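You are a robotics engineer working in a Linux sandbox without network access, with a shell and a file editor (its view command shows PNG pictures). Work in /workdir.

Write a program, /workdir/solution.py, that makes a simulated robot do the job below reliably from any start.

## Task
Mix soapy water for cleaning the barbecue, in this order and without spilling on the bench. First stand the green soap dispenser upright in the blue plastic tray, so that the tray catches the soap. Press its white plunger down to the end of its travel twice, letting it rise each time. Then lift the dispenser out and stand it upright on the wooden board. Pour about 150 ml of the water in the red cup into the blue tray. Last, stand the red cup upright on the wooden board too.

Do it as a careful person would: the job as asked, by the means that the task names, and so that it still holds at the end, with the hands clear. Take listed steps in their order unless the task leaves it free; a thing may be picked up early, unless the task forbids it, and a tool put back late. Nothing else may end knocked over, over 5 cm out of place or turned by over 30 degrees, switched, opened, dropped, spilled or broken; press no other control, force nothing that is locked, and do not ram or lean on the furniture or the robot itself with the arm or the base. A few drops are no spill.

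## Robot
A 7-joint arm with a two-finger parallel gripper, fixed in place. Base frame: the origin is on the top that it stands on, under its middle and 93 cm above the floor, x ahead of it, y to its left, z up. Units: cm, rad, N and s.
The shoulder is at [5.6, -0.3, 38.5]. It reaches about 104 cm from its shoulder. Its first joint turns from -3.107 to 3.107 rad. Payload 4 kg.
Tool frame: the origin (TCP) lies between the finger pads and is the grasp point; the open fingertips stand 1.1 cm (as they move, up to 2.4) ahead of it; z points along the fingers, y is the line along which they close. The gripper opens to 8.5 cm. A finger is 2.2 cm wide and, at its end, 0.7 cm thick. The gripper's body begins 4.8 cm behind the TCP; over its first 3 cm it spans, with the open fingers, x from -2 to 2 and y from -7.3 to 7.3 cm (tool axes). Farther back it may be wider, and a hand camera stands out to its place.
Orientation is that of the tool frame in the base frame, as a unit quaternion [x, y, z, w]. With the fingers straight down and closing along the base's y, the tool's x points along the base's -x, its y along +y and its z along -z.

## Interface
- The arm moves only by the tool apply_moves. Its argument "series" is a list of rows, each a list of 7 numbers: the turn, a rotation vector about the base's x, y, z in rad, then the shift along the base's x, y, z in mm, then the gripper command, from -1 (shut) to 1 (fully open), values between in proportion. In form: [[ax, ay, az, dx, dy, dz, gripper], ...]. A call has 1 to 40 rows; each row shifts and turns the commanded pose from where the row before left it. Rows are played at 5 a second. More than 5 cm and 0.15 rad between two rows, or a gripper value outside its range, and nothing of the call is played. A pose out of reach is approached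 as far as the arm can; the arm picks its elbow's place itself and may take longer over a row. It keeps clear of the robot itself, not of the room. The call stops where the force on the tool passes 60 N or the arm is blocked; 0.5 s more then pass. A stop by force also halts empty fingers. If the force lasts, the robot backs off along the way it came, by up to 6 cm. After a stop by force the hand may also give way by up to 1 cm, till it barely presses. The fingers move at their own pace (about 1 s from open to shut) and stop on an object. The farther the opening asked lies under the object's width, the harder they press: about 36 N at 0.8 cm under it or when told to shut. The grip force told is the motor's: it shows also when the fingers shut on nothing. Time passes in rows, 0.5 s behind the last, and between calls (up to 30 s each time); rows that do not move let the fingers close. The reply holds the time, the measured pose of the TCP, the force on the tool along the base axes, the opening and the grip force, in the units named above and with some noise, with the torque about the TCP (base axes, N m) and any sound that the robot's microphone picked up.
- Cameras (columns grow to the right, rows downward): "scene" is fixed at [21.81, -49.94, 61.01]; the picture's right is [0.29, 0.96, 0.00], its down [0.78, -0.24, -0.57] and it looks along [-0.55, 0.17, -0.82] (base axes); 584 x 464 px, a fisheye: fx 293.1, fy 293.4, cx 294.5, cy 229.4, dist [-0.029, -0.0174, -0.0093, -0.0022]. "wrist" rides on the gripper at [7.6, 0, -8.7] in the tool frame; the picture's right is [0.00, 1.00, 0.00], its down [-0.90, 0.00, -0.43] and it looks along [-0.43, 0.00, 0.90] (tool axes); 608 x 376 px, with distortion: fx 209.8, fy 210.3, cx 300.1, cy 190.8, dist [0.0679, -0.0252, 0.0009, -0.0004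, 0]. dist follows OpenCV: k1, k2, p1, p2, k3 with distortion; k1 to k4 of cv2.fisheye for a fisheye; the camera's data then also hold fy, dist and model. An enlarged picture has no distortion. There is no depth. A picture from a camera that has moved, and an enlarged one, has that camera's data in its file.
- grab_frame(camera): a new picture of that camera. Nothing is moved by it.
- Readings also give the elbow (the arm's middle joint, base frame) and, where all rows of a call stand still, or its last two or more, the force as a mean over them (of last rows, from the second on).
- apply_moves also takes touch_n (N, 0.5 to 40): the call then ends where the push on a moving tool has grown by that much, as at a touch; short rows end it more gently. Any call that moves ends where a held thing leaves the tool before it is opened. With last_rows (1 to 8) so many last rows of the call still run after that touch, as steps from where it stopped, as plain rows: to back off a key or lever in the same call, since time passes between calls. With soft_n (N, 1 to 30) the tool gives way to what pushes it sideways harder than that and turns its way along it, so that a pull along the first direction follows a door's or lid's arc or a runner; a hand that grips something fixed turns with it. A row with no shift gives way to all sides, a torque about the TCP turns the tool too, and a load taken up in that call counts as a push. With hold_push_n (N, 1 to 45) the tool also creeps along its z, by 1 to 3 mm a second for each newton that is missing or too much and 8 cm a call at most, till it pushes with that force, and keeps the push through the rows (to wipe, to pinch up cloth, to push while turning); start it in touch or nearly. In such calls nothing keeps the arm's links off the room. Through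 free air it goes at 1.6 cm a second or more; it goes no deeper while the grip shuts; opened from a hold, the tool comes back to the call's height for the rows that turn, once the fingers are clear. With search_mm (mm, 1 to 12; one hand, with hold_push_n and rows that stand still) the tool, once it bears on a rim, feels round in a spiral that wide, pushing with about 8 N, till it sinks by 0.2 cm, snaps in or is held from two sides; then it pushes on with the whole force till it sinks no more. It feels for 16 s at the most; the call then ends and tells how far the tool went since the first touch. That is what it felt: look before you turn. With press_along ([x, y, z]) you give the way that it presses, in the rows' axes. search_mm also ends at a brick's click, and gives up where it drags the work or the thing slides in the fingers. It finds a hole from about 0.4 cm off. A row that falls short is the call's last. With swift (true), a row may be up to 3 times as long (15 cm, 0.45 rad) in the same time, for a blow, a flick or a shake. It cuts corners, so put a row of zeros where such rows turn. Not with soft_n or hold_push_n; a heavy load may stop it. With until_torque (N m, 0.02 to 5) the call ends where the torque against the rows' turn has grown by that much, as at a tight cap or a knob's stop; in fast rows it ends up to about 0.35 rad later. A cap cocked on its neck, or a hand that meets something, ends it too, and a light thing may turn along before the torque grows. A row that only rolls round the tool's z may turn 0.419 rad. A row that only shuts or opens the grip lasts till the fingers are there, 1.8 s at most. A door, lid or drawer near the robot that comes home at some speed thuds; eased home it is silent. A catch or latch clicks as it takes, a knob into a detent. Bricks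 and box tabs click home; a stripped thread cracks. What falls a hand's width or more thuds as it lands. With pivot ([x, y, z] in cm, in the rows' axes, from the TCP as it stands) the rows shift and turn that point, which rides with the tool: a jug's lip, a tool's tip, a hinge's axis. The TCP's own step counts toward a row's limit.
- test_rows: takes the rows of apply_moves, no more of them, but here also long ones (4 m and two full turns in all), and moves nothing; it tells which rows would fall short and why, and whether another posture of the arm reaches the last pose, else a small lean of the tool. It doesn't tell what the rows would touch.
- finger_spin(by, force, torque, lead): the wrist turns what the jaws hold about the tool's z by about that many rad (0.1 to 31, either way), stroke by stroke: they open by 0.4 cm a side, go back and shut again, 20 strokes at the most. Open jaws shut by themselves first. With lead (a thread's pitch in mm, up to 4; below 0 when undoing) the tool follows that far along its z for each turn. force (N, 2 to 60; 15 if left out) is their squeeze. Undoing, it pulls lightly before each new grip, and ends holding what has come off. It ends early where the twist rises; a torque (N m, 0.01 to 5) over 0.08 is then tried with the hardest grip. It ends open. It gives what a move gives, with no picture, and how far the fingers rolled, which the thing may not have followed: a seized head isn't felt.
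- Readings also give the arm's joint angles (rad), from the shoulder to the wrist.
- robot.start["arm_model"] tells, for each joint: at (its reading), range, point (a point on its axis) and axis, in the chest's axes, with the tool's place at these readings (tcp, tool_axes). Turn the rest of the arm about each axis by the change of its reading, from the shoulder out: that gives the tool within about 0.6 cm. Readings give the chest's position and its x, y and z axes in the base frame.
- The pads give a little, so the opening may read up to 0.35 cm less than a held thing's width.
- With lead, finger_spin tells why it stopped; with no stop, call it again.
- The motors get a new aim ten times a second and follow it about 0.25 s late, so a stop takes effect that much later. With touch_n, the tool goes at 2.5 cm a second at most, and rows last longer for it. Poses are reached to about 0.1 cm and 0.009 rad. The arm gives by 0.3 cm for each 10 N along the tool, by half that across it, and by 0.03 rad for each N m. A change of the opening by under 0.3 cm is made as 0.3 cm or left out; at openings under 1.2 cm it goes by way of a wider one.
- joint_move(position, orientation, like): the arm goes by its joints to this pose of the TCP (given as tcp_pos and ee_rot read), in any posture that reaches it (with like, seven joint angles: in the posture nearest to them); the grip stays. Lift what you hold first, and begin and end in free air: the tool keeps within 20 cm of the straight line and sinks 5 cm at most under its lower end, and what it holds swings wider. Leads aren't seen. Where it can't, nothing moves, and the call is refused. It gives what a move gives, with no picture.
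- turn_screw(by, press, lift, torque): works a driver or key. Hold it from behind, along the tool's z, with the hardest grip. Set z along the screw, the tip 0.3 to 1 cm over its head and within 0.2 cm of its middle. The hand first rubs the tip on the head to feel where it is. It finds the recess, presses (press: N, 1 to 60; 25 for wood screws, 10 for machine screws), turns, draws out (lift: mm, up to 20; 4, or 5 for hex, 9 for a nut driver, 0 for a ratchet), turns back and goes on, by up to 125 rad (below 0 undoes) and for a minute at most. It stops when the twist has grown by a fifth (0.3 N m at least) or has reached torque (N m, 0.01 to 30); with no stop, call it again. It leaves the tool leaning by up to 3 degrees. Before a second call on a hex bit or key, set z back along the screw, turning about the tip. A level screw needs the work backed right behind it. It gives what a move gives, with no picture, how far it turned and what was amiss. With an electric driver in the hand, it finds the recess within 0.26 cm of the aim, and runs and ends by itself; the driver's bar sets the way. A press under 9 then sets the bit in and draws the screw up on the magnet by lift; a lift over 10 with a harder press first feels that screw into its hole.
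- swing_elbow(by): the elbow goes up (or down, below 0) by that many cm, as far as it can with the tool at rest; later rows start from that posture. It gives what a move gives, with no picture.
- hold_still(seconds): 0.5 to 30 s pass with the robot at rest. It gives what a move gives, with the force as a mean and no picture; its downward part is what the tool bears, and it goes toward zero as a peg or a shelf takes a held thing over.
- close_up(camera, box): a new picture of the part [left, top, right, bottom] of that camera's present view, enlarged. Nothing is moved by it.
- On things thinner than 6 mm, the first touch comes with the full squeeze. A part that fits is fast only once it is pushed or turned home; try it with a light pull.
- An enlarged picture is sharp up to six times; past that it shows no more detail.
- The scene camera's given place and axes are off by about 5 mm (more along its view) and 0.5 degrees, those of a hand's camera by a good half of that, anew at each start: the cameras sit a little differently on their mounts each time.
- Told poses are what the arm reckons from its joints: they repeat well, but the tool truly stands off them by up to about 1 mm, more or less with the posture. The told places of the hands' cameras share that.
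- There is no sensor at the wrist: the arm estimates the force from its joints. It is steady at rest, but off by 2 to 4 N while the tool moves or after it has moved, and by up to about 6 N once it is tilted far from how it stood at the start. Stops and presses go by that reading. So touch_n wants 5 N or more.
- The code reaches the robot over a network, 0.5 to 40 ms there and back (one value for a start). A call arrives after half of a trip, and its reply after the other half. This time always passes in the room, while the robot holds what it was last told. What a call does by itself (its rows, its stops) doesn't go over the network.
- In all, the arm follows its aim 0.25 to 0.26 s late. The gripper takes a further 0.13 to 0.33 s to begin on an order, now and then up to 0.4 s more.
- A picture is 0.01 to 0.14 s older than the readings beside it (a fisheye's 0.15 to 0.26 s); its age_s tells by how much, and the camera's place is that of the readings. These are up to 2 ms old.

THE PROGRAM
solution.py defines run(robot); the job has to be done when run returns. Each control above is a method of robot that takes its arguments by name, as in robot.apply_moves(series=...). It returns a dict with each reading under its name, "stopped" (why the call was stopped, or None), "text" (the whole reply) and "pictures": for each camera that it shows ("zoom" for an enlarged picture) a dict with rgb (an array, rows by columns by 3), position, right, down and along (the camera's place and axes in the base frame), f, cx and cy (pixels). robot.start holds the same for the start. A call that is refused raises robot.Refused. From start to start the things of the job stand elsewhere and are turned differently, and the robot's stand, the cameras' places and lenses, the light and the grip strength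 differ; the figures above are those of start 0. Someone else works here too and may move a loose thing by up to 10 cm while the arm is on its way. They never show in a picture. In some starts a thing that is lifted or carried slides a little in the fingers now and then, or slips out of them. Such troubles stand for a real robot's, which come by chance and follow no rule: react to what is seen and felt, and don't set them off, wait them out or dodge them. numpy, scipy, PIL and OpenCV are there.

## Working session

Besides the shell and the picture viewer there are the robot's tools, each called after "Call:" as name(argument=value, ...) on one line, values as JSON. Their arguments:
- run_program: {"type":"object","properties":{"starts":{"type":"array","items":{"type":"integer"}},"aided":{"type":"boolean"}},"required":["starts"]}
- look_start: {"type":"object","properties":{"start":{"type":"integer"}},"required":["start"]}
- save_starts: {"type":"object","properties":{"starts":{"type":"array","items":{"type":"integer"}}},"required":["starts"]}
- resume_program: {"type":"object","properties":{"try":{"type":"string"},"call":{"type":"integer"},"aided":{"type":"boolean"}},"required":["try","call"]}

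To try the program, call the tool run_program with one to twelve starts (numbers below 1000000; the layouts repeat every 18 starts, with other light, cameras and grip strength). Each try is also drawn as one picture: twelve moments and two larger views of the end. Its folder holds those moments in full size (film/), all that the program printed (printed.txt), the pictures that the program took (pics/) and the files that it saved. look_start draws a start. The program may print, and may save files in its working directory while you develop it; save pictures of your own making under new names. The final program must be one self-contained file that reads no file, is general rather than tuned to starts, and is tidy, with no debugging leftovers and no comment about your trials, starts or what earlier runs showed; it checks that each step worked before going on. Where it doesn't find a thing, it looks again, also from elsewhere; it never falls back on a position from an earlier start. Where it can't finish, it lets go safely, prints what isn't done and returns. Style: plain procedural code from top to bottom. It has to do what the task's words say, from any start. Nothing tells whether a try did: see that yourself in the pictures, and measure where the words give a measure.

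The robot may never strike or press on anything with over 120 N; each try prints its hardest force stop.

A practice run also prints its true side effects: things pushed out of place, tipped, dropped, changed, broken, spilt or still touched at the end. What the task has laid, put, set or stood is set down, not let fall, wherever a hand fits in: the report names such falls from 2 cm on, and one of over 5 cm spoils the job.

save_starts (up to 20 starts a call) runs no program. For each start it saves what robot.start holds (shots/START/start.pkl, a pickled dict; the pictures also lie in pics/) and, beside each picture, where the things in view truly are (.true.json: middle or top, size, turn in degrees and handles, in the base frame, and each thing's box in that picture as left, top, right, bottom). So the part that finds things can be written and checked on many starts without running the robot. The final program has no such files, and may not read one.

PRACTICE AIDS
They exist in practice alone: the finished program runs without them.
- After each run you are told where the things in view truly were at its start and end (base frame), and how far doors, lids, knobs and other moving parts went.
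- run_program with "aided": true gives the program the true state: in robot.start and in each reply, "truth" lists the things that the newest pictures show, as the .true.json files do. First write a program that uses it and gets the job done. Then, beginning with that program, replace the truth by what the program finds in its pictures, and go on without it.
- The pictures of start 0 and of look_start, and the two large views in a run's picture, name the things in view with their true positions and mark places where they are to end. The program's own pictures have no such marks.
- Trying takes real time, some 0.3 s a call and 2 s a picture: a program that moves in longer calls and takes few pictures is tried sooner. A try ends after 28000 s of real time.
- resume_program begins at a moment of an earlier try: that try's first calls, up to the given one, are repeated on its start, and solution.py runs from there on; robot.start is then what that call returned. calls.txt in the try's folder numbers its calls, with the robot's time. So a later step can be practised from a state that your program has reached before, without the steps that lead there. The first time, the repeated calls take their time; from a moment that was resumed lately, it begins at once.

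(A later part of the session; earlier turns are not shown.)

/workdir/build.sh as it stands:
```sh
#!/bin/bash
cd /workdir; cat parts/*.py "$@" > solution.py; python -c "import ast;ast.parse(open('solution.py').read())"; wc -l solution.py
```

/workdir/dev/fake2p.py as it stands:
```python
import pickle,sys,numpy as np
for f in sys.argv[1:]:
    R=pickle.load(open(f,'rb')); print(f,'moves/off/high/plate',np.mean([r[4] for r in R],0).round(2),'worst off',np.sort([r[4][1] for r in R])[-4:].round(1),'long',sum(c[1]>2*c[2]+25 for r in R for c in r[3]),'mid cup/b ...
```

```bash
cd /workdir && sed -n 640,1180p solution.py
```

```text
    centres, radii = np.vstack([centres, posts[:, :3]]), np.append(radii, posts[:, 3])
    view = dict(shot)
    view.update(maps={}, tcp=job["tcp"], tool=job["tool"])
    if on_hand:
        view["position"] = view["position"] + view["tool"] @ job["camera_shift"]
    apart = np.linalg.norm(centres - view["position"], axis=1) > radii + 1
    view["balls"] = centres[apart], radii[apart]
    return view


# ---------------------------------------------------------------- moving

def noted(job, reply):
    job.update(q=np.array(reply["joint angles"]), tcp=np.array(reply["tcp_pos"]), width=reply["width"],
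               tool=Rotation.from_quat(reply["ee_rot"]).as_matrix(), force=np.array(reply["wrist_force"]))
    return reply


def slipped_out(job):
    return job["held"] is not None and job["width"] < LEAST_WIDTH[job["held"]["name"]]


def play(job, tcp, tool, **options):
    """Move through poses, one a row.  Returns why the arm stopped, or None."""
    turns = Rotation.from_matrix([job["tool"], *np.broadcast_to(tool, (len(tcp), 3, 3))])
    shifts = 10 * np.diff(np.vstack([job["tcp"], tcp]), axis=0)
    rows = np.column_stack([(turns[1:] * turns[:-1].inv()).as_rotvec(), shifts, np.full(len(tcp), job["grip"])])
    for first in range(0, len(rows), 40):
        stopped = noted(job, job["robot"].apply_moves(series=rows[first:first + 40].tolist(), **options))["stopped"]
        if stopped:
            return stopped
    return None


def glide(job, tcp, tool, step=2.0, **options):
    """Move straight to a pose, by `step` cm a row at most."""
    turn = Rotation.from_matrix(tool @ job["tool"].T).as_rotvec()
    rows = int(max(np.linalg.norm(tcp - job["tcp"]) / step, np.linalg.norm(turn) / 0.08)) + 1
    shares = np.arange(1, rows + 1)[:, None] / rows
    tools = Rotation.from_rotvec(shares * turn).as_matrix() @ job["tool"]
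    return play(job, job["tcp"] + shares * (tcp - job["tcp"]), tools, **options)


def squeeze(name):
    """The gripper command that holds a thing firmly."""
    return 2 * (LEAST_WIDTH[name] - 0.3) / 8.5 - 1


def set_grip(job, command):
    job["grip"] = command
    noted(job, job["robot"].apply_moves(series=[[0, 0, 0, 0, 0, 0, command]] * 4))


def wait(job, seconds):
    noted(job, job["robot"].hold_still(seconds=seconds))


def run_path(job, path):
    """Follow a joint-space path in short joint moves.  Returns whether the arm kept to it."""
    _, _, tcp, tool = chain(job["arm"], path)
    most_turn, most_shift = (0.3, 9.0) if job["held"] else (0.45, np.inf)
    for i, q in enumerate(path[1:], 1):
        if (i + 1 < len(path) and np.abs(path[i + 1] - job["q"]).max() < most_turn
                and np.linalg.norm(tcp[i + 1] - job["tcp"]) < most_shift):
            continue
        turn = Rotation.from_matrix(tool[i]).as_quat().tolist()
        try:
            reply = noted(job, job["robot"].joint_move(position=tcp[i].tolist(), orientation=turn, like=q.tolist()))
        except job["robot"].Refused:
            return False
        if reply["stopped"] or np.abs(job["q"] - q).max() > 0.35 or slipped_out(job):
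            return False
    return True


def travel(job, ways):
    """Go to the first pose of the cheapest way that has a clear path.  Returns that way, or None."""
    cost, first = ways["cost"], ways["q"]
    for _ in range(10):
        if not len(cost) or slipped_out(job):
            break
        near = np.argsort(cost + (0.6 if job["held"] else 0.3) * np.linalg.norm(first - job["q"], axis=1))[:150]
        _, faults, direct = judged_paths(job, first[near], np.zeros((3, 8)))
        rating, found = cost[near] + direct - faults + np.minimum(faults, 1.5 + 0.01 * faults), []
        while len(found) < 4 and not any(fault < 1.0 for _, fault, _, _ in found):
            best = near[rating.argmin()]
            path, fault, path_cost = route(job, first[best])
            found.append((ways["cost"][best] + path_cost, fault, best, path))
            penalty = 1.5 * ramp(np.abs(first - first[best]).max(1), 1.5, 0.2)
            cost, rating = cost + penalty, rating + penalty[near]
        _, fault, best, path = min(found, key=lambda option: option[0])
        if fault < BLOCKED and run_path(job, path):
            return {key: values[best] for key, values in ways.items()}
    return None


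def arm_line(arm, q):
    """Points along the arm, from the shoulder by the elbow and the wrist to the TCP."""
    points, _, tcp, _ = chain(arm, q)
    shares = ramp(np.abs(np.linspace(0, 3, 49)[:, None] - np.arange(4)), 1, 0)
    return shares @ np.append(points[..., 1::2, :], tcp[..., None, :], -2)


def duck(job):
    """If the arm stands close to the nets, take it clear of them through the room right below it, which is free."""
    now = arm_line(job["arm"], job["q"])
    if bench_axes(job, now)[2].min() > 5:
        return
    mean, spread = job["q"], 0.3
    for _ in range(8):
        goals = job["dice"].normal(mean, spread, (300, 7))
        paths = job["q"] + np.linspace(0, 1, 13)[:, None] * (goals[:, None] - job["q"])
        lines = arm_line(job["arm"], paths)
        intrusion = np.maximum(5 - bench_axes(job, lines)[2], 0)
        offsets = np.maximum(lines[intrusion > 0][:, None] - now, [-np.inf, -np.inf, 0])
        intrusion[intrusion > 0] = np.minimum(intrusion[intrusion > 0], np.linalg.norm(offsets, axis=-1).min(1))
        cost = 3 * intrusion.max((1, 2)) + crowding(job, goals).sum(-1) + 5 * ramp(lines[:, -1, -1, 2], 32, 22)
        order = np.argsort(cost + awkwardness(goals) + np.linalg.norm(goals - job["q"], axis=1))
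        mean, spread = goals[order[:20]].mean(0), 0.4 * spread + 0.6 * goals[order[:20]].std(0)
    run_path(job, paths[order[0]])


# ---------------------------------------------------------------- looking

def picture(job, camera="wrist"):
    return as_view(job, job["robot"].grab_frame(camera=camera)["pictures"][camera], camera == "wrist")


def on_free_bench(job, name, place):
    """Whether a place lies on the bench and is not that of another standing thing."""
    others = [other for key, other in job["things"].items() if key in ("cup", "bottle", "dispenser") and key != name]
    clear = name in ("tray", "board") or all(np.linalg.norm(other[:2] - place[:2]) > 5.5 for other in others)
    return clear and outside(*local(job["things"]["bench"], place[:3])[:2], 85, 25.5, 0) < 0


def support_at(job, place):
    """What a thing at this place stands on."""
    for name in ("tray", "board"):
        if outside(*local(job["things"][name], place[:3])[:2], *SHAPES[name][0][1:]) < 0:
            return name
    return "bench"


def found_near(job, view, name, old):
    """A thing's place in one picture, at or near an old place; the fit's quality and the share of the outline seen."""
    place, quality, share = fitted(view, name, old)
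    if quality < SEEN[name] + 0.15:
        other, other_quality = located([view], name, old, 13, old[2], lambda p: on_free_bench(job, name, p))
        if other_quality > max(quality + 0.08, SEEN[name] + 0.05):
            return fitted(view, name, other)
    return place, quality, share


def update_things(job, view, wanted):
    """Note what one picture shows of the wanted thing, and of others that have clearly been moved.

    Returns how far the wanted thing is from its last known place, or None if it is not seen.
    """
    shift = None
    for name in SEEN:
        old = job["things"].get(name)
        if old is None or np.linalg.norm(view["position"] - old[:3]) > 90:
            continue
        place, quality, share = found_near(job, view, name, old)
        if name in GRIP_WIDTH and place[2] != SUPPORTS[support_at(job, place)][0]:
            place = np.array([*place[:2], SUPPORTS[support_at(job, place)][0], place[3]])
            place, quality, share = fitted(view, name, place)
        moved = np.linalg.norm(place[:2] - old[:2])
        if name == wanted and quality >= SEEN[name] and share > 0.2:
            job["things"][name], shift = place, moved
        elif moved > 3 and quality >= 0.55 and share > 0.5:
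            job["things"][name] = place
        if name == "dispenser":
            job["things"][name][3] = old[3]
        if name == "cup":
            blank_cup(view, job["things"][name])
    return shift


def look_at_load(job):
    """Note how far the held thing has slid in the fingers.  Returns the height of its foot."""
    held, job["view"] = job["held"], picture(job)
    foot, axes = job["tcp"] + job["tool"] @ held["foot"], job["tool"] @ held["axes"]
    fits = [held_foot(job["view"], held["name"], foot - slide * axes[:, 2], axes) for slide in (0.0, 2.2)]
    if held["name"] == "dispenser" and steepness(held["dip"]):  # the plunger may hide the shoulder
        fits.append(foot_by_plunger(job["view"], foot, axes))
    foot, _ = max(fits + [(foot, 0.28)], key=lambda fit: fit[1])
    held["foot"] = (foot - job["tcp"]) @ job["tool"]
    return foot[2]


def settled_look(job, name):
    """Look until a thing is seen at rest.  Returns how far it is from where it was thought to be, or None."""
    before = job["things"][name].copy()
    for _ in range(6):
        job["view"] = picture(job)
        moved = update_things(job, job["view"], name)
        if moved is None:
            return None
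        if moved < 0.5:
            return np.linalg.norm(job["things"][name][:2] - before[:2])
        wait(job, 0.6)
    return None


def go_and_see(job, target, distances, avoid=()):
    """Take the hand camera to a place from which it sees a point, away from the given camera places."""
    heading, dip, distance = combinations(HEADINGS, np.radians([35, 50, 65, 80]), distances)
    tool = facing(heading, dip)
    sight = tool @ (CAMERA_ALONG - 0.22 * CAMERA_DOWN)
    camera = target - distance[:, None] * sight
    line = target + np.linspace(0.1, 1, 10)[:, None, None] * (camera - target)
    extra = 1.5 * ramp(-sight[:, 2], 0.95, 0.5) + 0.02 * distance
    for x, y, _, length, width, radius, height in STAND:
        hidden = (outside(line[..., 0] - x, line[..., 1] - y, length, width, radius) < 1) & (line[..., 2] < height)
        extra = extra + 3 * hidden.any(0)
    for place in avoid:
        extra = extra + 3 * ramp(np.linalg.norm(camera - place, axis=1), 25, 8)
    return travel(job, stances(job, (camera - tool @ CAMERA)[:, None], tool[:, None], extra)) is not None


def glimpse(job, name, later):
    """On the way to later poses, stop where the camera sees a thing past the load, and look at it."""
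    look_at_load(job)
    place, view = job["things"][name], job["view"]
    height, length, width, _ = SHAPES[name][-1]
    rim = place[:3] + height * UP + np.clip(1.4 * AROUND, -1, 1) * [length, width, 0] @ spin(UP, place[3]).T
    heading, bearing, distance = combinations(HEADINGS, [-1.1, -0.75, 0.75, 1.1], [19.0, 26.0, 34.0])
    tcp = place[:3] + 14.0 * UP - distance[:, None] * level(heading + bearing)
    tool = facing(heading, job["held"]["dip"])
    share = in_sight(view, view["tcp"] + (rim - tcp[:, None]) @ tool @ view["tool"].T).mean(1)
    extra = unsafe_to_carry(job, tcp) + 0.02 * distance + 2 * ramp(share, 0.8, 0.5) + 10 * ramp(share, 0.5, 0.2)
    for _ in range(3):
        if travel(job, chained(stances(job, tcp[:, None], tool[:, None], extra), later)) is None:
            return False
        if settled_look(job, name) is not None:
            return True
        extra = extra + 3 * ramp(np.linalg.norm(tcp - job["tcp"], axis=1), 15, 5)
    return False


def scene_shift(job, name, view):
    """How far the scene camera shows the tray or the board from where it showed it last, or None if it can't tell."""
    before = job["scene"].get(name)
    place, quality, share = found_near(job, view, name, job["things"][name] if before is None else before)
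    if quality < SEEN[name] + 0.08 or share < 0.2:
        return None
    job["scene"][name] = place
    if before is None:
        return None
    shift = np.linalg.norm(place[:2] - before[:2])
    if shift > 3:
        job["things"][name] = place.copy()
    return shift


def survey(job, views):
    """Look along the bench with the hand camera, from above whatever stands on it, and find the things."""
    things = job["things"]
    things["bench"] = things["unknown"] = guesses(views, "bench", np.zeros(2), 76, 0.0, 1)[0]
    duck(job)
    along, across, _ = local(things["bench"], job["arm"]["point"][0])
    first, last = np.clip([along - 90, along + 90], -66, 66)
    stops = [(s, -0.7 * across * ramp(abs(s - along), 30, 15), 0)
             for s in np.linspace(first, last, int(np.ceil((last - first) / 33)) + 1)]
    hand_at = local(things["bench"], job["tcp"])[0]
    if abs(hand_at - stops[-1][0]) < abs(hand_at - stops[0][0]):
        stops.reverse()
    for repeat in range(2):
        for stop in stops[::-1] if repeat else stops:
            target = things["bench"][:3] + spin(UP, things["bench"][3]) @ stop
            if go_and_see(job, target, [48.0, 56.0], [view["position"] for view in views[2:]] if repeat else []):
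                views.append(picture(job))
                things["bench"] = things["unknown"] = guesses(views, "bench", things["bench"], 30, 0.0, 1)[0]
        find_things(job, views)
        missing = [name for name in ("tray", "board", "dispenser", "cup") if name not in things]
        if not missing:
            del things["unknown"]
            job["camera_shift"] = np.median([camera_shift(view) for view in views[1:]], axis=0)
            for name in ("tray", "board"):
                scene_shift(job, name, views[0])
            return
    raise RuntimeError("did not find the " + " and the ".join(missing))


def find_things(job, views):
    """Note the places of all things that the pictures show on the bench."""
    things = job["things"]
    for name in SEEN:
        things.pop(name, None)
    for name in SEEN:
        place, quality = located(views, name, things["bench"], 84, 0.0, lambda p: on_free_bench(job, name, p))
        if quality >= SEEN[name]:
            things[name] = place
            for view in views if name == "cup" else []:
                blank_cup(view, place)
    if "dispenser" in things:
        things["dispenser"][3], _ = spout_turn(views, things["dispenser"])


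def inspect(job, name):
    """Go and look at a thing, from elsewhere if it is not seen.  Returns whether it is seen standing.

    For the dispenser, the direction of its spout is read too.
    """
    tried, views = [], []
    for _ in range(4):
        target = job["things"][name][:3] + 0.7 * SHAPES[name][-1][0] * UP
        if not go_and_see(job, target, [34.0, 42.0], tried):
            break
        tried.append(job["tcp"] + job["tool"] @ CAMERA)
        moved = settled_look(job, name)
        if moved is None:
            continue
        if name != "dispenser":
            return True
        views = [job["view"]] + (views if moved < 1.5 else [])
        job["things"][name][3], clarity = spout_turn(views, job["things"][name])
        if clarity > 0.3:
            return True
    return False


# ---------------------------------------------------------------- ways to take and to set down

def steepness(dip):
    """From 0 to 1 for the steep grips that are kept for cramped places; they lie up to 1 cm higher on the thing."""
    return ramp(np.asarray(dip), 0.67, 0.8)


def grip_track(name, foot, heading, dip, support, held=None):
    """Poses from the stand-off in to the grip on a standing thing, and from there straight up."""
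    tool = facing(heading, dip)
    height = GRIP_HEIGHT[name] + steepness(dip)[..., None]
    grip = foot - tool @ held["foot"] if held else foot + height * UP - GRIP_SHORT * level(heading)
    back, up = np.array([[1, 0.6, 0.3, 0, 0], [0, 0, 0, 0, 1]])[..., None]
    tool = tool[..., None, :, :]
    return grip[..., None, :] - STAND_OFF * back * tool[..., 2] + SUPPORTS[support][1] * up * UP, tool


def spout_cost(turn, dip):
    """Cost of how near the hand comes to the plunger and the spout, turned that far from the hand's heading."""
    tcp, tool = grip_track("dispenser", np.zeros(3), -turn, dip, "bench")
    hand = tcp[:, 3, None] + HAND[:, :3] @ tool[:, 0].swapaxes(-1, -2)
    top = np.array(LOADS["dispenser"])[6:]
    gap = (np.linalg.norm(hand[:, :, None] - top[:, :3], axis=-1) - HAND[:, 3:] - top[:, 3]).min((1, 2))
    # Over the fingers or the hand, the spout would catch if the dispenser slipped.
    catching = np.interp(np.abs(wrapped(turn)), [1.0, 1.5, 2.1], [0.0, 1.0, 7.0])
    return 1.5 * ramp(gap, 2.5, 0) ** 2 + BLOCKED * (gap < 0) + catching + 2.5 * steepness(dip)


def taking_ways(job, name):
    """Ways to grip a standing thing from the side, preferably not from where it was just missed.

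    A grip is told by its dip and by the thing's turn in the hand.
    """
    place = job["things"][name]
    dip, heading = combinations(GRIP_DIPS[name], HEADINGS)
    turn = place[3] - heading
    extra = spout_cost(turn, dip) if name == "dispenser" else 0 * dip
    tcp, tool = grip_track(name, place[:3], heading, dip, support_at(job, place))
    for stand_off in job["misses"]:
        extra = extra + 1.5 * ramp(np.linalg.norm(tcp[:, 0] - stand_off, axis=1), 8, 2)
    return stances(job, tcp, tool, extra, name, dip=dip, turn=turn, heading=heading)


def tray_ways(job, name, dips, turns):
    """Ways to stand the dispenser in the tray, its spout over the tray's longer part, for each grip."""
    tray = job["things"]["tray"]
    dip, turn, axis, askew = combinations(np.unique(dips), np.unique(turns), tray[3] + np.array([0, np.pi]),
                                          np.radians([-40, -28, -14, 0, 14, 28, 40]))
    foot = tray[:3] - 3.2 * level(axis) - 1.2 * np.sin(askew)[:, None] * level(axis + np.pi / 2)
    foot = foot + SUPPORTS["tray"][0] * UP
    tcp, tool = grip_track(name, foot, axis + askew - turn, dip, "tray", job["held"])
    return stances(job, tcp[:, ::-1], tool, 4 * askew ** 2, name, dip=dip, turn=turn, foot=foot)


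def board_ways(job, name, dips, turns=None):
    """Ways to stand a thing well within the board, where it lies on the bench, and apart from the other thing."""
    things = job["things"]
    dip, x, y, heading = combinations(np.unique(dips), [-11.0, -5.5, 0.0, 5.5, 11.0], [-5.5, 0.0, 5.5],
                                      HEADINGS[::1 if np.size(dips) == 1 else 2])
    foot = things["board"][:3] + np.column_stack([x, y, 0 * x + SUPPORTS["board"][0]]) @ spin(UP, things["board"][3]).T
    edge = outside(*local(things["bench"], foot)[:, :2].T, *SHAPES["bench"][0][1:])
    extra = 0.3 * (x / 11) ** 2 + 0.4 * (y / 5.5) ** 2 + 2 * ramp(edge, -9, -3) + BLOCKED * (edge > -3)
    if name == "cup" and "dispenser" in things:
        room = outside(*(local(things["dispenser"], foot)[:, :2] - [2, 0]).T, 6, 4, 4)
        extra = extra + ramp(room, 12, 6) + BLOCKED * (room < 6)
    elif name == "dispenser" and job["held"]:
        extra = extra + hindrance(job, foot, heading + job["held"]["turn"])
    tcp, tool = grip_track(name, foot, heading, dip, "board", job["held"])
    return stances(job, tcp[:, ::-1], tool, extra, name, dip=dip, foot=foot)


def bench_ways(job):
    """Ways to stand the held thing on a free part of the bench, near enough to be gripped again from any side."""
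    things, held = job["things"], job["held"]
    x, y, heading = combinations(np.arange(-75, 76, 6.0), [-14.0, -7.0, 0.0, 7.0, 14.0], HEADINGS[::3])
    foot = things["bench"][:3] + np.column_stack([x, y, 0 * x]) @ spin(UP, things["bench"][3]).T
    extra = 0.03 * np.linalg.norm(foot - job["tcp"], axis=1) + 2.5 * ramp(np.linalg.norm(foot, axis=1), 55, 85)
    extra += BLOCKED * (outside(foot[:, 0] - STAND[0][0], foot[:, 1] - STAND[0][1], *STAND[0][3:6]) < 6)
    for name in set(things) - {"bench"}:
        extra += BLOCKED * (outside(*local(things[name], foot)[:, :2].T, *BLOCKS[name][0][1:4]) < 6)
    tcp, tool = grip_track(held["name"], foot, heading, held["dip"] + 0 * x, "bench", held)
    return stances(job, tcp[:, ::-1], tool, extra, held["name"], foot=foot)


def hindrance(job, foot, turn):
    """The cost of standing the cup on the board later, with the dispenser at each of these places."""
    cup = sorted_ways(board_ways(dict(job, held=None), "cup", GRIP_DIPS["cup"][:2]), 1500)
    cost = 0.0
    for point in (foot, foot + 0.7 * SPOUT_LENGTH * level(turn)):
        for back in (0, 8, 16, 24):
            room = cdist(point[:, :2], (cup["tcp"][:, 1] - back * cup["tool"][:, 1, :, 2])[:, :2])
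            cost = np.maximum(cost, ramp(room, 18, 13) + 10 * ramp(room, 13, 8))
    return (cup["cost"] + cost).min(1, initial=BLOCKED / 2)


# ---------------------------------------------------------------- taking and setting down

def caught_by(job, held):
    """The part by which the dispenser hangs on the open hand, if it does, and the place of its foot then."""
    view, tool = picture(job), job["tool"]
    foot = ON_THE_PALM - (PLUNGER_TOP - 0.5) * held["axes"][:, 2]
    if foot_by_plunger(view, job["tcp"] + tool @ foot, tool @ held["axes"])[1] > 0.62:
        return "plunger", foot
    dark = np.sort(sampled(view, likeness(view, "dark"), job["tcp"] + KNUCKLES[None] @ tool.T)[0])
    return ("spout", held["axes"] @ BY_THE_SPOUT) if np.median(dark) - dark[1] > 0.42 else (None, None)


def unhook(job, held):
    """If the dispenser hangs on the open hand, stand it on the bench and get out from under it."""
    part, foot = caught_by(job, held)
    if part is None:
        return
    job["held"] = dict(held, foot=foot)
    place = job["things"].pop("dispenser")
    way = travel(job, bench_ways(job))
    if way is not None and caught_by(job, held)[0] == part:
        place[:3], tool = way["foot"], way["tool"][1]
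        heading = np.arctan2(tool[1, 2], tool[0, 2])
        for move in np.array(UNHOOKING[part]) @ [level(heading + held["turn"]), -level(heading), -UP]:
            glide(job, way["tcp"][1] + move, tool, 0.3, touch_n=12)
    job["held"], job["things"]["dispenser"] = None, place


def let_go(job, distance=STAND_OFF):
    """Open the fingers, note where the held thing is left and draw back from it."""
    may_hang = slipped_out(job) and job["held"]["name"] == "dispenser" and job["held"]["upright"]
    held, job["held"], heading = job["held"], None, np.arctan2(job["tool"][1, 2], job["tool"][0, 2])
    if held:
        place = np.append(job["tcp"] + job["tool"] @ held["foot"], heading + held["turn"])
        place[2] = SUPPORTS[support_at(job, place)][0]
        job["things"][held["name"]] = place
    set_grip(job, OPEN)
    if may_hang and abs(wrapped(held["turn"])) > 1.3:  # the spout may have come down on a finger
        glide(job, np.minimum(job["tcp"], [np.inf, np.inf, place[2] + 11.5]), job["tool"], 0.4, touch_n=8)
        glide(job, job["tcp"] - 4 * level(heading), job["tool"], 0.5)
    glide(job, job["tcp"] - distance * job["tool"][:, 2], job["tool"], 1.5)
    if may_hang:
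        unhook(job, held)


def close_in(job, name, way):
    """From the stand-off, look at a thing, close in on it and grip it.  Returns whether it is in the fingers."""
    for step in (1, 3):
        moved = settled_look(job, name)
        if moved is None or moved > 1.8:
            return False
        tcp, tool = grip_track(name, job["things"][name][:3], way["heading"], way["dip"], "bench")
        if glide(job, tcp[step], tool[0], 0.5, touch_n=6):
            return False
    set_grip(job, squeeze(name))
    return abs(job["width"] - GRIP_WIDTH[name]) < 0.6


def lift(job, height, way):
    """Lift the held thing's foot to a height.  Returns whether it is seen there.

    At the end of its reach the arm has to draw the thing nearer before it can lift it.
    """
    held, tool = job["held"], way["tool"][0]
    nearer = 3 * max(shoulder_torque(job["arm"], job["q"], held["name"]) - MOST_TORQUE, 0)
    top = height - (tool @ held["foot"])[2]
    for _ in range(4):
        if nearer:
            glide(job, job["tcp"] + UP - nearer * level(way["heading"]), tool, 0.6)
        if not slipped_out(job):
            glide(job, np.append(job["tcp"][:2], top), tool, 1.0)
        if slipped_out(job) or job["tcp"][2] > top - 0.8:
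            break
        nearer = 2.0
    return not slipped_out(job) and look_at_load(job) > height - 1.5


def take(job, name, next_ways):
    """Pick a thing up, with a grip that suits the ways that come next.  Returns whether it is held."""
    if not inspect(job, name):
        survey(job, [picture(job, "scene"), picture(job)])
        return False
    ways = taking_ways(job, name)
    way = travel(job, chained(ways, next_ways(job, name, ways["dip"], ways["turn"])))
    if way is None:
        raise RuntimeError(f"found no way to the {name}")
    if not close_in(job, name, way):
        job["misses"].append(way["tcp"][0])
        let_go(job, (job["tcp"] - way["tcp"][0]) @ job["tool"][:, 2])
        return False
    job["misses"].clear()
    place = job["things"].pop(name)
    job["held"] = {"name": name, "dip": way["dip"], "turn": way["turn"], "axes": job["tool"].T @ spin(UP, place[3]),
                   "foot": (place[:3] - job["tcp"]) @ job["tool"], "upright": True}
    height = place[2] + SUPPORTS[support_at(job, place)][1]
    if lift(job, height, way):
        return True
    lower(job, np.append((job["tcp"] + job["tool"] @ job["held"]["foot"])[:2], place[2]), way["tool"][0])
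    let_go(job)
    return False


def lower(job, foot, tool):
    """Lower the held thing till it stands with its foot at a place.  Returns whether it does."""
    if slipped_out(job):
        return False
    look_at_load(job)
    tcp = foot - tool @ job["held"]["foot"]
    glide(job, np.append(tcp[:2], job["tcp"][2]), tool, 0.5)
    if job["tcp"][2] > tcp[2] + 2.5:
        glide(job, tcp + 2.0 * UP, tool, 0.5, touch_n=8)
    # The force reading drifts while the arm moves, so a touch counts once the thing is low enough or goes no lower.
    for _ in range(6):
        before = job["tcp"][2]
        if slipped_out(job) or not glide(job, tcp - 2.0 * UP, tool, 0.25, touch_n=6) or slipped_out(job):
            return False
        if job["tcp"][2] < tcp[2] + 0.1:
            return True
        if before - job["tcp"][2] < 0.3:
            return look_at_load(job) < foot[2] + 1.2
    return False
```

```bash
cd /workdir && sed -n 1180,1552p solution.py; ls dev; cat dev/tail.py; cat dev/f2.sh
```

```text
def carry(job, support, next_ways):
    """Carry the held thing to the start of a way at a support, looking whether the support is still in its place.

    Returns that way, or None if the thing has slipped out of the fingers.
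    """
    held = job["held"]
    shift = scene_shift(job, support, picture(job, "scene"))
    for _ in range(4):
        ways = next_ways(job, held["name"], held["dip"], held["turn"])
        if (shift is None or shift > 1.2) and glimpse(job, support, ways):
            look_at_load(job)
            ways = next_ways(job, held["name"], held["dip"], held["turn"])
        way = travel(job, ways)
        if slipped_out(job):
            let_go(job, 8.0)
            return None
        if way is None:
            break
        shift = scene_shift(job, support, picture(job, "scene"))
        if shift is None or shift < 2.0:
            return way
    raise RuntimeError(f"could not bring the {held['name']} to the {support}")


def stands_on(job, name, support):
    """Whether a thing is seen upright and well within its support; in the tray, with its spout over it too."""
    if not inspect(job, name):
        return False
    if update_things(job, job["view"], support) is None and not inspect(job, support):
        raise RuntimeError(f"did not see the {support}")
    place, under = job["things"][name], job["things"][support]
    margins = [(place[:3], 3.0)] + [(place[:3] + SPOUT_LENGTH * level(place[3]), 0.7)] * (support == "tray")
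    return all(outside(*local(under, point)[:2], *SHAPES[support][0][1:]) < -margin for point, margin in margins)


def put_down(job):
    """Stand a held thing on a free part of the bench, or failing that right below, and let go of it."""
    if job["held"] and not slipped_out(job):
        way = travel(job, bench_ways(job))
        if way is None or not lower(job, way["foot"], way["tool"][1]):
            glide(job, job["tcp"] * [1, 1, 0] + 5 * UP, job["tool"], 0.4, touch_n=8)
    if job["held"]:
        let_go(job)


def stand(job, name, support):
    """See to it that a thing stands on the board or in the tray.  If it twice won't go down, it is gripped anew."""
    next_ways, balks = tray_ways if support == "tray" else board_ways, 0
    for attempt in range(8):
        if attempt and name == "dispenser" and not job["held"]:
            set_upright(job)
        way = carry(job, support, next_ways) if job["held"] or take(job, name, next_ways) else None
        if way is None:
            continue
        if lower(job, way["foot"], way["tool"][1]):
            let_go(job)
            if stands_on(job, name, support):
                return
        elif slipped_out(job):
            let_go(job)
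        else:
            tool = way["tool"][0]
            glide(job, way["foot"] + SUPPORTS[support][1] * UP - tool @ job["held"]["foot"], tool, 1.0)
            job["scene"].pop(support, None)
            balks += 1
            if balks % 2 == 0:
                put_down(job)
    raise RuntimeError(f"could not stand the {name} on the {support}")


# ---------------------------------------------------------------- pumping

def press_track(job, heading, dip, heights):
    """Poses that hold the lower edge of the shut fingertips at heights over the middle of the plunger."""
    tool = facing(heading, dip)[..., None, :, :]
    top = job["things"]["dispenser"][:3] + PLUNGER_TOP * UP
    return top + np.outer(heights, UP) - tool @ FINGERTIP, tool


def stroke(job, way):
    """Press the plunger till it sinks no more, then let it rise.  Returns whether it went its whole travel."""
    (above, top, pressed), (tool,) = press_track(job, way["heading"], way["dip"], [3.0, 0.0, -PLUNGER_TRAVEL])
    glide(job, above, tool, 1.0)
    wait(job, 0.5)
    rest, at_end = job["force"][2], False
    if not glide(job, pressed, tool, 0.3):
        for _ in range(14):
            before = job["tcp"][2]
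            noted(job, job["robot"].apply_moves(series=[[0, 0, 0, 0, 0, dz, job["grip"]] for dz in (-2, 0, 0)]))
            push, depth = job["force"][2] - rest, top[2] - job["tcp"][2]
            at_end = push > 16 and before - job["tcp"][2] < 0.06 and abs(depth - PLUNGER_TRAVEL) < 0.6
            if at_end or push > 30 or depth > PLUNGER_TRAVEL + 0.8:
                break
    glide(job, above, tool, 0.5)
    wait(job, 2.0)
    return at_end


def pump(job):
    """Press the plunger down to the end of its travel twice."""
    heading, dip = combinations(HEADINGS, np.radians([55.0, 70.0, 85.0]))
    strokes, extra = 0, ramp(dip, 1.5, 0.9)
    for _ in range(6):
        tcp, tool = press_track(job, heading, dip, [12.0, 6.0, 0.0, -2.0])
        way = travel(job, stances(job, tcp, tool, extra, "dispenser", heading=heading, dip=dip))
        if way is None:
            break
        # If another try is needed, it is made with the camera elsewhere.
        extra = extra + 2 * ramp(np.linalg.norm((tool[:, 0] - way["tool"][0]) @ CAMERA, axis=1), 9, 3)
        moved = settled_look(job, "dispenser")
        if moved is None or moved > 1.8:
            if not stands_on(job, "dispenser", "tray"):
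                stand(job, "dispenser", "tray")
            continue
        set_grip(job, SHUT)
        while strokes < 2 and stroke(job, way):
            strokes += 1
        glide(job, way["tcp"][0], way["tool"][0])
        set_grip(job, OPEN)
        if strokes == 2:
            return
    raise RuntimeError(f"pressed the plunger {strokes} of 2 times")


# ---------------------------------------------------------------- a toppled dispenser

def axes_about(axis):
    """A thing's axes with its z along the given axis and its x as far down as can be."""
    down = axis[2] * axis - UP + 1e-6 * np.roll(axis, 1)
    down /= np.linalg.norm(down)
    return np.column_stack([down, np.cross(axis, down), axis])


def toppled_fit(views, middle, axis, steps, turn_too=True):
    """The dispenser's middle and axis, refined by its outline in several pictures, and the fit's quality."""
    body = corners("dispenser", np.zeros(4)) - BALANCE * UP
    for step, turning in zip(*combinations(steps, range(1 + turn_too))):
        axes, edges, effects = axes_about(axis), [], []
        for view in views:
            points, normals = hull_outline(view, middle + body @ axes.T)
            edges.append(edges_across(view, likeness(view, "dispenser"), points, normals, step)
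                         * in_sight(view, points)[:, None])
            effects.append(np.cross(points - middle, normals) @ axes[:, :2] / BALANCE if turning else normals)
        motion, quality = best_motion(np.vstack(edges), np.vstack(effects))
        if turning:
            axis = Rotation.from_rotvec(axes[:, :2] @ motion * step / BALANCE).apply(axis)
        else:
            middle = middle + step * motion
    return middle, axis, quality


def toppled_pose(views, near):
    """The middle and the axis of the dispenser, however it lies near a place, and the fit's quality."""
    x, y, z = combinations(near[0] + np.arange(-25, 26), near[1] + np.arange(-25, 26), np.arange(3.5, 10))
    points = np.stack([x, y, z], -1)[None]
    green = sum(sampled(view, cv2.GaussianBlur(likeness(view, "dispenser"), (0, 0), 9), points) for view in views)
    middles = points[0, green.argmax()] + np.transpose(combinations(*[np.arange(-3.0, 3.1)] * 3))
    body, fits = 0.9 * (corners("dispenser", np.zeros(4))[::6] - BALANCE * UP), []
    for heading, rise in zip(*combinations(HEADINGS[::2], [0.0, 0.55, 1.1, 1.55])):
        axis = np.cos(rise) * level(heading) + np.sin(rise) * UP
        points = middles[:, None] + body @ axes_about(axis).T
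        green = sum(sampled(view, likeness(view, "dispenser"), points).mean(1) for view in views)
        fits.append(toppled_fit(views, middles[green.argmax()], axis, [0.2]))
    fits = [toppled_fit(views, *fit[:2], [0.2, 0.15, 0.1, 0.1]) for fit in sorted(fits, key=lambda fit: -fit[2])[:8]]
    white = [np.mean([sampled(view, likeness(view, "white"), (middle + (SPOUT_HEIGHT - BALANCE) * axis)[None, None])
                      for view in views]) for middle, axis, _ in fits]
    return fits[np.argmax([fit[2] + 0.15 * head for fit, head in zip(fits, white)])]


def spout_roll(views, middle, axis):
    """How far the toppled dispenser's spout is rolled from pointing down."""
    rolls, head = np.radians(np.arange(0, 360, 3.0)), middle + (SPOUT_HEIGHT - BALANCE) * axis
    directions = level(rolls) @ axes_about(axis).T
    score = sum(spout_likeness(view, head + shift * axis, directions).clip(0) ** 2
                for view in views for shift in (-0.5, 0.0, 0.5))
    return rolls[np.argmax(score * (head[2] + SPOUT_LENGTH * directions[:, 2] > -1.5))]


def righting_ways(job, middle, axis, spout):
    """Ways to grip the toppled dispenser at its middle, with the hand camera beside its spout, and to lift it."""
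    dip, roll = combinations(GRIP_DIPS["dispenser"][:4], HEADINGS)
    tool = (axes_about(axis) @ facing(roll, dip))[:, None]
    back, up = np.array([[1, 0.5, 0, 0], [0, 0, 0, 12]])[..., None]
    tcp = middle - STAND_OFF * back * tool[..., 2] + up * UP
    if support_at(job, middle) == "tray":
        job = dict(job, things={name: place for name, place in job["things"].items() if name != "tray"})
    turn = wrapped(spout - roll)
    extra = 4 * np.abs(tool[:, 0, 2, 1]) + 3 * np.abs(dip - 0.45) + 7 * ramp(np.abs(turn), 2.45, 3.05)
    return stances(job, tcp, tool, extra, "dispenser", dip=dip, turn=turn)


def right_it(job, middle, axis, spout):
    """Take the toppled dispenser, swing it upright and stand it on the bench."""
    way = travel(job, righting_ways(job, middle, axis, spout))
    if way is None:
        raise RuntimeError("found no way to the toppled dispenser")
    middle, axis, _ = toppled_fit([picture(job)], middle, axis, [0.15, 0.06], turn_too=False)
    tool = way["tool"][0]
    if not glide(job, middle - STAND_OFF * tool[:, 2], tool, 0.5) and not glide(job, middle, tool, 0.5, touch_n=8):
        set_grip(job, squeeze("dispenser"))
    if abs(job["width"] - GRIP_WIDTH["dispenser"]) > 0.5:
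        let_go(job)
        return
    axes = facing(-way["turn"], way["dip"]).T
    job["held"] = {"name": "dispenser", "dip": way["dip"], "turn": way["turn"], "axes": axes,
                   "foot": -BALANCE * axes[:, 2], "upright": False}
    del job["things"]["dispenser"]
    glide(job, way["tcp"][-1], tool, 1.0)
    put_down(job)


def set_upright(job):
    """Look from several sides at the dispenser, which may have fallen, and see to it that it stands."""
    for _ in range(6):
        near, views = job["things"]["dispenser"][:3], []
        for _ in range(3):
            if go_and_see(job, near + 4 * UP, [38.0, 46.0], [view["position"] for view in views]):
                views.append(picture(job))
        middle, axis, quality = toppled_pose(views, near) if len(views) > 1 else (near, UP, 0.0)
        if quality < 0.3:
            survey(job, [picture(job, "scene"), picture(job)])
            continue
        for name in ("tray", "board"):
            update_things(job, views[-1], name)
        foot = SUPPORTS[support_at(job, middle)][0]
        job["things"]["dispenser"] = np.array([*middle[:2], foot, job["things"]["dispenser"][3]])
        place, quality = located(views, "dispenser", middle, 4, foot, lambda place: True)
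        if axis[2] > 0.98 or (quality > 0.55 and spout_turn(views, place)[1] > 0.4):
            return
        right_it(job, middle, axis, spout_roll(views, middle, axis))
    raise RuntimeError("could not set the toppled dispenser upright")


# ---------------------------------------------------------------- pouring

def water_kept(lip, tilt):
    """The ml in the cup under a level plane that meets its wall at a height, for tilts of the cup."""
    z = np.linspace(*CUP_INSIDE[0], 400)
    radius = np.interp(z, *CUP_INSIDE)
    chord = (np.interp(lip, *CUP_INSIDE) - (lip - z) / np.tan(np.maximum(tilt, 1e-6))[..., None]) / radius
    angle = 2 * np.arccos(np.clip(chord, -1, 1))
    return (radius ** 2 * (angle - np.sin(angle)) / 2).mean(-1) * (z[-1] - z[0])


def seen_level(view, foot, axes):
    """The height at which the grey water meets the cup's red wall, and how clear that edge is."""
    heights = np.arange(0.6, 9.5, 0.04)
    ring = (np.interp(heights, *CUP_INSIDE) - 0.06)[:, None, None] * AROUND
    edge = ring + (heights[:, None] - ring @ axes[2] / axes[2, 2])[..., None] * UP
    eye = (view["position"] - foot) @ axes
    at_mouth = eye + (edge - eye) * (CUP_HEIGHT - eye[2]) / (edge[..., 2:] - eye[2])
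    seen = np.linalg.norm(at_mouth[..., :2], axis=-1) < CUP_MOUTH - 0.3
    inner, outer = (sampled(view, likeness(view, "water"), foot + (edge + s * AROUND) @ axes.T) for s in (-0.08, 0.08))
    score = ((inner - outer) * seen).sum(1) / (seen.sum(1) + 3)
    return heights[score.argmax()], score.max()


def cup_reading(view, rim, axes):
    """How well a cup with these axes fits the picture, the water's height in it, that edge's clarity and the axes."""
    foot, quality = held_foot(view, "cup", rim - CUP_HEIGHT * axes[:, 2], axes)
    return quality, *seen_level(view, foot, axes), axes


def water_in_cup(job, way):
    """The ml of water that the hand camera sees in the held cup, or None, and the cup's lean the way it will tip."""
    ahead, left = level(way["heading"]), level(way["heading"] + np.pi / 2)
    for _ in range(3):
        wait(job, 1.5)
        if slipped_out(job):
            break
        look_at_load(job)
        axes = job["tool"] @ job["held"]["axes"]
        rim = job["tcp"] + job["tool"] @ job["held"]["foot"] + CUP_HEIGHT * axes[:, 2]
        u, v, _ = project(job["view"], rim - axes[:, 2])
        box = np.clip([u - 130, v - 110, u + 130, v + 110], 0, 2 * job["view"]["rgb"].shape[1::-1]).astype(int)
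        view = as_view(job, job["robot"].close_up(camera="wrist", box=box.tolist())["pictures"]["zoom"], True)
        for hinge, degrees in ((left, range(-14, 19, 2)), (ahead, range(-5, 6)), (left, range(-3, 4))):
            readings = [cup_reading(view, rim, spin(hinge, lean) @ axes) for lean in np.radians(degrees)]
            quality, height, clarity, axes = max(readings, key=lambda reading: 3 * reading[0] + reading[2])
        if quality > 0.5 and clarity > 0.08:
            lean = np.arcsin(axes[:, 2] @ level(way["heading"] + way["side"]))
            # A lean of a degree or two is within the noise of the fit.
            return float(water_kept(height, 0.0)), lean * ramp(abs(lean), 0.04, 0.08)
    return None, 0.0


def pour_track(job, heading, side, dip, rim, tilts):
    """Poses that tip the cup about its lip, low over the middle of the tray.

    It tips toward `side` of the hand's heading; `rim` is the middle of its mouth in the tool frame.
    """
    upright, way = facing(-side, dip), heading + side
    tool = spin(UP, way)[..., None, :, :] @ spin([0, 1, 0], tilts) @ upright[..., None, :, :]
    lip = rim + CUP_MOUTH * upright[..., 0, :]
    over = job["things"]["tray"][:3] - 1.5 * level(way)[..., None, :] + np.outer(8 + CUP_HEIGHT * np.cos(tilts), UP)
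    return over - (tool @ lip[..., None, :, None])[..., 0], tool


def pouring_ways(job, name, dips, turns=None):
    """Ways to pour into the tray and to go on to the board, for each dip of the grip."""
    dip, heading, side = combinations(np.unique(dips), HEADINGS, np.radians([-90, -45, 0, 45, 90]))
    rim = np.array([GRIP_SHORT, 0, CUP_HEIGHT - GRIP_HEIGHT[name]]) @ facing(0.0, dip)
    tcp, tool = pour_track(job, heading, side, dip, rim, np.linspace(0, MOST_TILT, 8))
    crosswise = np.abs(np.sin(heading + side - job["things"]["tray"][3]))
    ways = stances(job, tcp, tool, 0.4 * crosswise, name, dip=dip, heading=heading, side=side)
    return chained(ways, board_ways(job, name, dips))


def tip(job, way, tilt):
    """Tip the cup over the tray, let the water run till it stops, and right the cup again.  Returns whether it did."""
    held = job["held"]
    rim = held["foot"] + CUP_HEIGHT * held["axes"][:, 2]
    tcp, tool = pour_track(job, way["heading"], way["side"], held["dip"], rim, np.linspace(0, tilt, 36))
    tipped = not glide(job, tcp[0], tool[0]) and not play(job, tcp[1:], tool[1:])
    if tipped:
        wait(job, 3.0)
    back = np.linalg.norm(tool - job["tool"], axis=(1, 2)).argmin()
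    play(job, tcp[:back + 1:2][::-1], tool[:back + 1:2][::-1])
    return tipped


def pour(job):
    """Pour from the cup into the tray, measuring by the water's level before and after."""
    tilts, full, poured = np.linspace(MOST_TILT, 0, 150), None, False
    for _ in range(6):
        way = carry(job, "tray", pouring_ways) if job["held"] or take(job, "cup", pouring_ways) else None
        left, lean = water_in_cup(job, way) if way else (None, 0.0)
        full, surplus = full or left, OVER_THE_LIP
        for _ in range(4):
            if left is None or full - left > POUR_ML - 12:
                break
            tilt = np.interp(full - POUR_ML - surplus, water_kept(CUP_HEIGHT, tilts), tilts) - lean
            poured = tip(job, way, tilt) or poured
            earlier, (left, lean) = lean, water_in_cup(job, way)
            if left is not None:
                surplus = min(left - water_kept(CUP_HEIGHT, tilt + min(lean, earlier)), surplus + 10)
        if left is not None and full - left > POUR_ML - 12:
            print(f"Poured about {full - left:.0f} of {full:.0f} ml.")
            return
        if poured:
            print("Poured by the cup's tilt; the level afterwards did not confirm the amount.")
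            return
    raise RuntimeError("could not measure out the water")


# ---------------------------------------------------------------- the job

def run(robot):
    job = {"robot": robot, "arm": arm_model(robot.start), "things": {}, "scene": {}, "held": None, "grip": OPEN,
           "misses": [], "camera_shift": np.zeros(3), "dice": np.random.default_rng(0)}
    noted(job, robot.start)
    pictures = robot.start["pictures"]
    to_do = ["stand the dispenser in the tray", "press its plunger twice", "stand the dispenser on the board",
             "pour the water into the tray", "stand the cup on the board"]
    try:
        survey(job, [as_view(job, pictures["scene"], False), as_view(job, pictures["wrist"], True)])
        stand(job, "dispenser", "tray")
        to_do.pop(0)
        pump(job)
        to_do.pop(0)
        stand(job, "dispenser", "board")
        to_do.pop(0)
        pour(job)
        to_do.pop(0)
        stand(job, "cup", "board")
        to_do = ["leave the dispenser standing on the board"]
        if not stands_on(job, "dispenser", "board"):
            stand(job, "dispenser", "board")
        print("All steps are done.")
    except (RuntimeError, robot.Refused) as trouble:
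        put_down(job)
        print(f"Stopped: {trouble}. Not done: {'; '.join(to_do)}.")
BENCH.pkl
TH.pkl
b1.py
b2.py
base.py
boxed.py
bt1.py
bt2.py
bt3.py
bt4.py
bt5.py
bt6.py
c303.py
c306.py
c408.py
cal_pour.py
cam.py
collect_held.py
cs1.py
cs2.py
cs3.py
cup1024.png
dbg.sh
ducktest.py
ed.py
f2.sh
f_a.pkl
f_b.pkl
f_c.pkl
f_d.pkl
f_e.pkl
f_f.pkl
f_old.pkl
fake.py
fake2.py
fake2c.py
fake2p.py
fake2r.py
final_a.py
final_b.py
final_c.py
final_d.py
final_e.py
final_f.py
final_g.py
fing.py
g_f.pkl
g_g.pkl
hang.pkl
hang1.py
hang2.py
hang3.py
hang4.py
hang5.py
hang6.py
head1.png
head1.py
head2.py
head3.py
head4.py
held_s.pkl
ih1.py
ih2.py
ih3.py
inhand.py
kin.py
lean2.py
lib.py
low1051.png
lv1.py
lv2.py
mast.py
mont.py
netgap.py
nets.py
nets2.py
nets3.py
netstart.py
odd.sh
only_survey.py
over.png
over.py
over2.py
over3.py
pe1.py
pl1.py
probe_level.py
re1098.py
ref.py
reg.py
rl.py
rw.py
rw2.py
s1073.png
sc1.py
sc2.py
sheet.png
sheet.py
slipouts.py
slipouts.txt
slips.py
slips038.png
slipsheet.py
steep.py
sv.py
t1.py
t10.py
t11.py
t12.py
t2.py
t3.py
t4.py
t5.py
t6.py
t7.py
t8.py
t9.py
tail.py
tail_first.py
tail_hang.py
tail_hang2.py
tail_r1.py
tail_r2.py
tail_r3.py
task_old.py
top.pkl
top1.py
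top2.py
top3.py
top4.py
topple.py
touch.pkl
tq.py
tr1.py
tr2.py
upr.py
upright_old.py
wv.py
zm.py


# ======== development logging ========
import pickle as _pickle, time as _time, traceback as _tb
np.set_printoptions(linewidth=200, suppress=True, precision=2)
_OUT = open('debug.txt', 'w'); _print = print
def print(*a):
    _print(*a, file=_OUT, flush=True)
    if str(a[0])[:4] in ('Pour', 'All ', 'Stop'): _print(*a)
    if str(a[0]) == '  STOPPED': _print('stop', a[1], str(a[3])[:40])
_LOG = []; _VIEWS = []; _TRUTH = {}; _JOB = {}
_NAMES = {'board': 'wooden board', 'tray': 'blue plastic tray', 'dispenser': 'dish soap dispenser', 'cup': 'plastic cup', 'bottle': 'washing-up liquid'}
class _Proxy:
    def __init__(s, r):
        s._r = r; s.start = r.start; s.Refused = r.Refused; s.n = 0; s.clock = 0
        for t in r.start.get('truth', []): _TRUTH[t['name']] = t
    def __getattr__(s, name):
        f = getattr(s._r, name)
        def call(**k):
            s.n += 1
            try: r = f(**k)
            except s._r.Refused as e:
                print('  REFUSED', s.n, name, str(e)[:300]); raise
            for t in r.get('truth', []) or []: _TRUTH[t['name']] = t
            s.clock = r.get('clock', s.clock)
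            _LOG.append((s.n, name, k, {a: b for a, b in r.items() if a != 'pictures'}))
            if r.get('stopped') and 'as much as was asked' not in r['text']: print('  STOPPED', s.n, name, r['stopped'], r['text'][:300].replace('\n', ' | '))
            if name == 'joint_move':
                d = np.abs(np.array(r['joint angles']) - k['like']).max()
                if d > 0.25: print('  off plan', s.n, np.array(k['like']), r['joint angles'])
            return r
        return call
def _tag(): return '[%3d %5.1fs]' % (_JOB['job']['robot'].n, _JOB['job']['robot'].clock)
def _err(name, p):
    t = _TRUTH.get(_NAMES.get(name))
    if t is None: return '%s@(%.1f,%.1f)' % (name[:4], p[0], p[1])
    s = '%s(%.2f,%.2f' % (name[:4], p[0] - t['centre'][0], p[1] - t['centre'][1])
    if name in ('tray', 'board'): s += ',%.0f' % np.degrees(wrapped(2 * (p[3] - np.radians(t['yaw']))) / 2)
    if name == 'dispenser': s += ',%.0f' % np.degrees(wrapped(p[3] - np.radians(t['yaw'] - 90)))
    return s + ')'
def _wrap(name, after):
    if name not in globals(): return
    f = globals()[name]
    def g(*a, **k):
        if isinstance(a[0], dict) and 'robot' in a[0]: _JOB['job'] = a[0]
        t = _time.process_time(); r = f(*a, **k); after(r, _time.process_time() - t, *a, **k); return r
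    globals()[name] = g
def _keep(r, t, job, *a, **k):
    _VIEWS.append({'view': {a: b for a, b in r.items() if a != 'maps'}, 'truth': dict(_TRUTH), 'n': job['robot'].n, 'q': job['q'], 'width': job['width'],
                   'things': {a: b.copy() for a, b in job['things'].items()}, 'held': _pickle.loads(_pickle.dumps(job['held'])), 'shift': job['camera_shift']})
_wrap('as_view', _keep)
_wrap('find_things', lambda r, t, job, *a: print(_tag(), 'find', ' '.join(_err(n, p) for n, p in job['things'].items()), '%.1fs' % t))
def _looked(r, t, job, view, wanted):
    old = _VIEWS[-1]['things']; _VIEWS[-1]['wanted'] = wanted
    moved = ' '.join('MOVED ' + _err(n, p) for n, p in job['things'].items() if n != wanted and n in old and np.abs(p - old[n]).max() > 0.01)
    if wanted is None:
        if moved: print(_tag(), 'scene look', moved)
        return
    q = fitted(view, wanted, job['things'][wanted])
    print(_tag(), 'look', _err(wanted, job['things'][wanted]), 'q%.2f s%.2f' % q[1:], 'UNSEEN' if r is None else 'm%.1f' % r, moved)
_wrap('update_things', _looked)
def _short(r):
    if isinstance(r, dict): return {k: round(float(v), 2) for k, v in r.items() if np.ndim(v) == 0 and not isinstance(v, (str, dict))}
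    return r
for _n in ('duck', 'lift', 'take', 'carry', 'glimpse', 'lower', 'stands_on', 'stroke', 'close_in', 'pour', 'pump', 'travel', 'stand', 'let_go'):
    _wrap(_n, lambda r, t, job, *a, _n=_n, **k: print(_tag(), _n, [x for x in a if isinstance(x, str)], '->', _short(r), 'tcp', job['tcp'], 'w', job['width'], 'q', job['q'], '%.1fs' % t))
_wrap('route', lambda r, t, job, goal: r[1] > 0.8 and print(_tag(), 'route', goal, 'cost %.2f %.1fs' % (r[1], t)))
_wrap('stances', lambda r, t, *a, **k: (t > 1.5 or r['cost'].min(initial=50) > 5) and print(_tag(), 'stances n=%d best %.2f %.1fs' % (len(r['cost']), r['cost'].min(initial=50), t)))
_wrap('spout_turn', lambda r, t, *a: print('      spout %.0f clarity %.2f' % (np.degrees(r[0]), r[1])))
_wrap('water_in_cup', lambda r, t, job, way: print(_tag(), 'water', r[0] and round(r[0]), 'lean %.0f' % np.degrees(r[1]), 'true tilt', _TRUTH.get('plastic cup', {}).get('tilt')))
def _load(r, t, job):
    h = job['held']; T = _TRUTH.get(_NAMES[h['name']])
    print(_tag(), 'load grip %.1f foot z %.1f' % (-h['foot'] @ h['axes'][:, 2], r), *(('true %.1f tilt' % T['foot_top_z'][0], T['tilt']) if T else ()))
_wrap('look_at_load', _load)
_wrap('tip', lambda r, t, job, way, tilt: print(_tag(), 'tip %.1f' % np.degrees(tilt)))
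_wrap('scene_shift', lambda r, t, job, name, view: print(_tag(), 'scene', name, r if r is None else '%.1f' % r))
def _lying(r, t, *a, **k):
    T, P = _TRUTH.get('dish soap dispenser'), _TRUTH.get('dish soap pump')
    print('   toppled', r[0], r[1], 'q%.2f %.1fs' % (r[2], t), *(('true', T['centre'], T['tilt'], 'pump', P and P['centre']) if T else ()))
_wrap('toppled_pose', _lying)
_wrap('set_upright', lambda r, t, job: print(_tag(), 'set_upright', r))
#EXTRA
_run = run
def run(robot):
    try: _run(_Proxy(robot))
    except Exception: print(_tb.format_exc()); _print(_tb.format_exc()[-300:])
    _pickle.dump({'log': _LOG, 'views': _VIEWS, 'arm_model': robot.start['arm_model'], 'chest position': robot.start['chest position']}, open('log.pkl', 'wb'))
cd /workdir/dev; OMP_NUM_THREADS=1 python fake2.py "[(i,s) for i in (0,9,7,14,8,16) for s in (0,3,6,9,12,1,2,4,5)]" $1 >/dev/null; python fake2p.py $1
```

```bash
cd /workdir && ./build.sh dev/tail.py && ls parts && grep -n "could not bring" parts/*
```

```text
1639 solution.py
10_head.py
20_kin.py
30_see.py
40_move.py
50_task.py
55_upright.py
60_pour.py
90_run.py
parts/50_task.py:242:    raise RuntimeError(f"could not bring the {held['name']} to the {support}")
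```

Call:
run_program(starts=[1178])

```text
start 1178: the program ran to its end; ended at 372 s after 234 calls; force stops 0; side effects: none; picture: runs/068_start1178/film.png
truly, at the start (base frame, cm): dish soap dispenser middle [26.9, 21.1, 6.6], turned 90.0 degrees; blue plastic tray middle [45.9, 25.1, 2.8], turned 134.0 degrees; dish soap pump middle [28.1, 21.1, 16.5], slid to -0.0 (shut 0.0, open 1.3); wooden board middle [84.1, 22.6, 1.1], turned 34.0 degrees; plastic cup middle [23.9, 32.3, 5.0], turned -36.0 degrees
truly, at the end (base frame, cm): dish soap dispenser middle [89.0, 26.2, 8.8], turned 153.0 degrees; blue plastic tray middle [45.9, 25.1, 2.8], turned 134.0 degrees; dish soap pump middle [89.6, 27.3, 18.7], slid to -0.0 (shut 0.0, open 1.3); wooden board middle [84.1, 22.6, 1.1], turned 34.0 degrees; plastic cup middle [75.0, 16.0, 7.2], turned -117.0 degrees
truly, parts that move: dish soap pump slides from 0 (shut) to 13 (open) mm: -0 at the start, -0 to 13 on the way, -0 at the end
stop 55 stopped in row 6: the held thing left th
Poured about 160 of 202 ml.
All steps are done.
```

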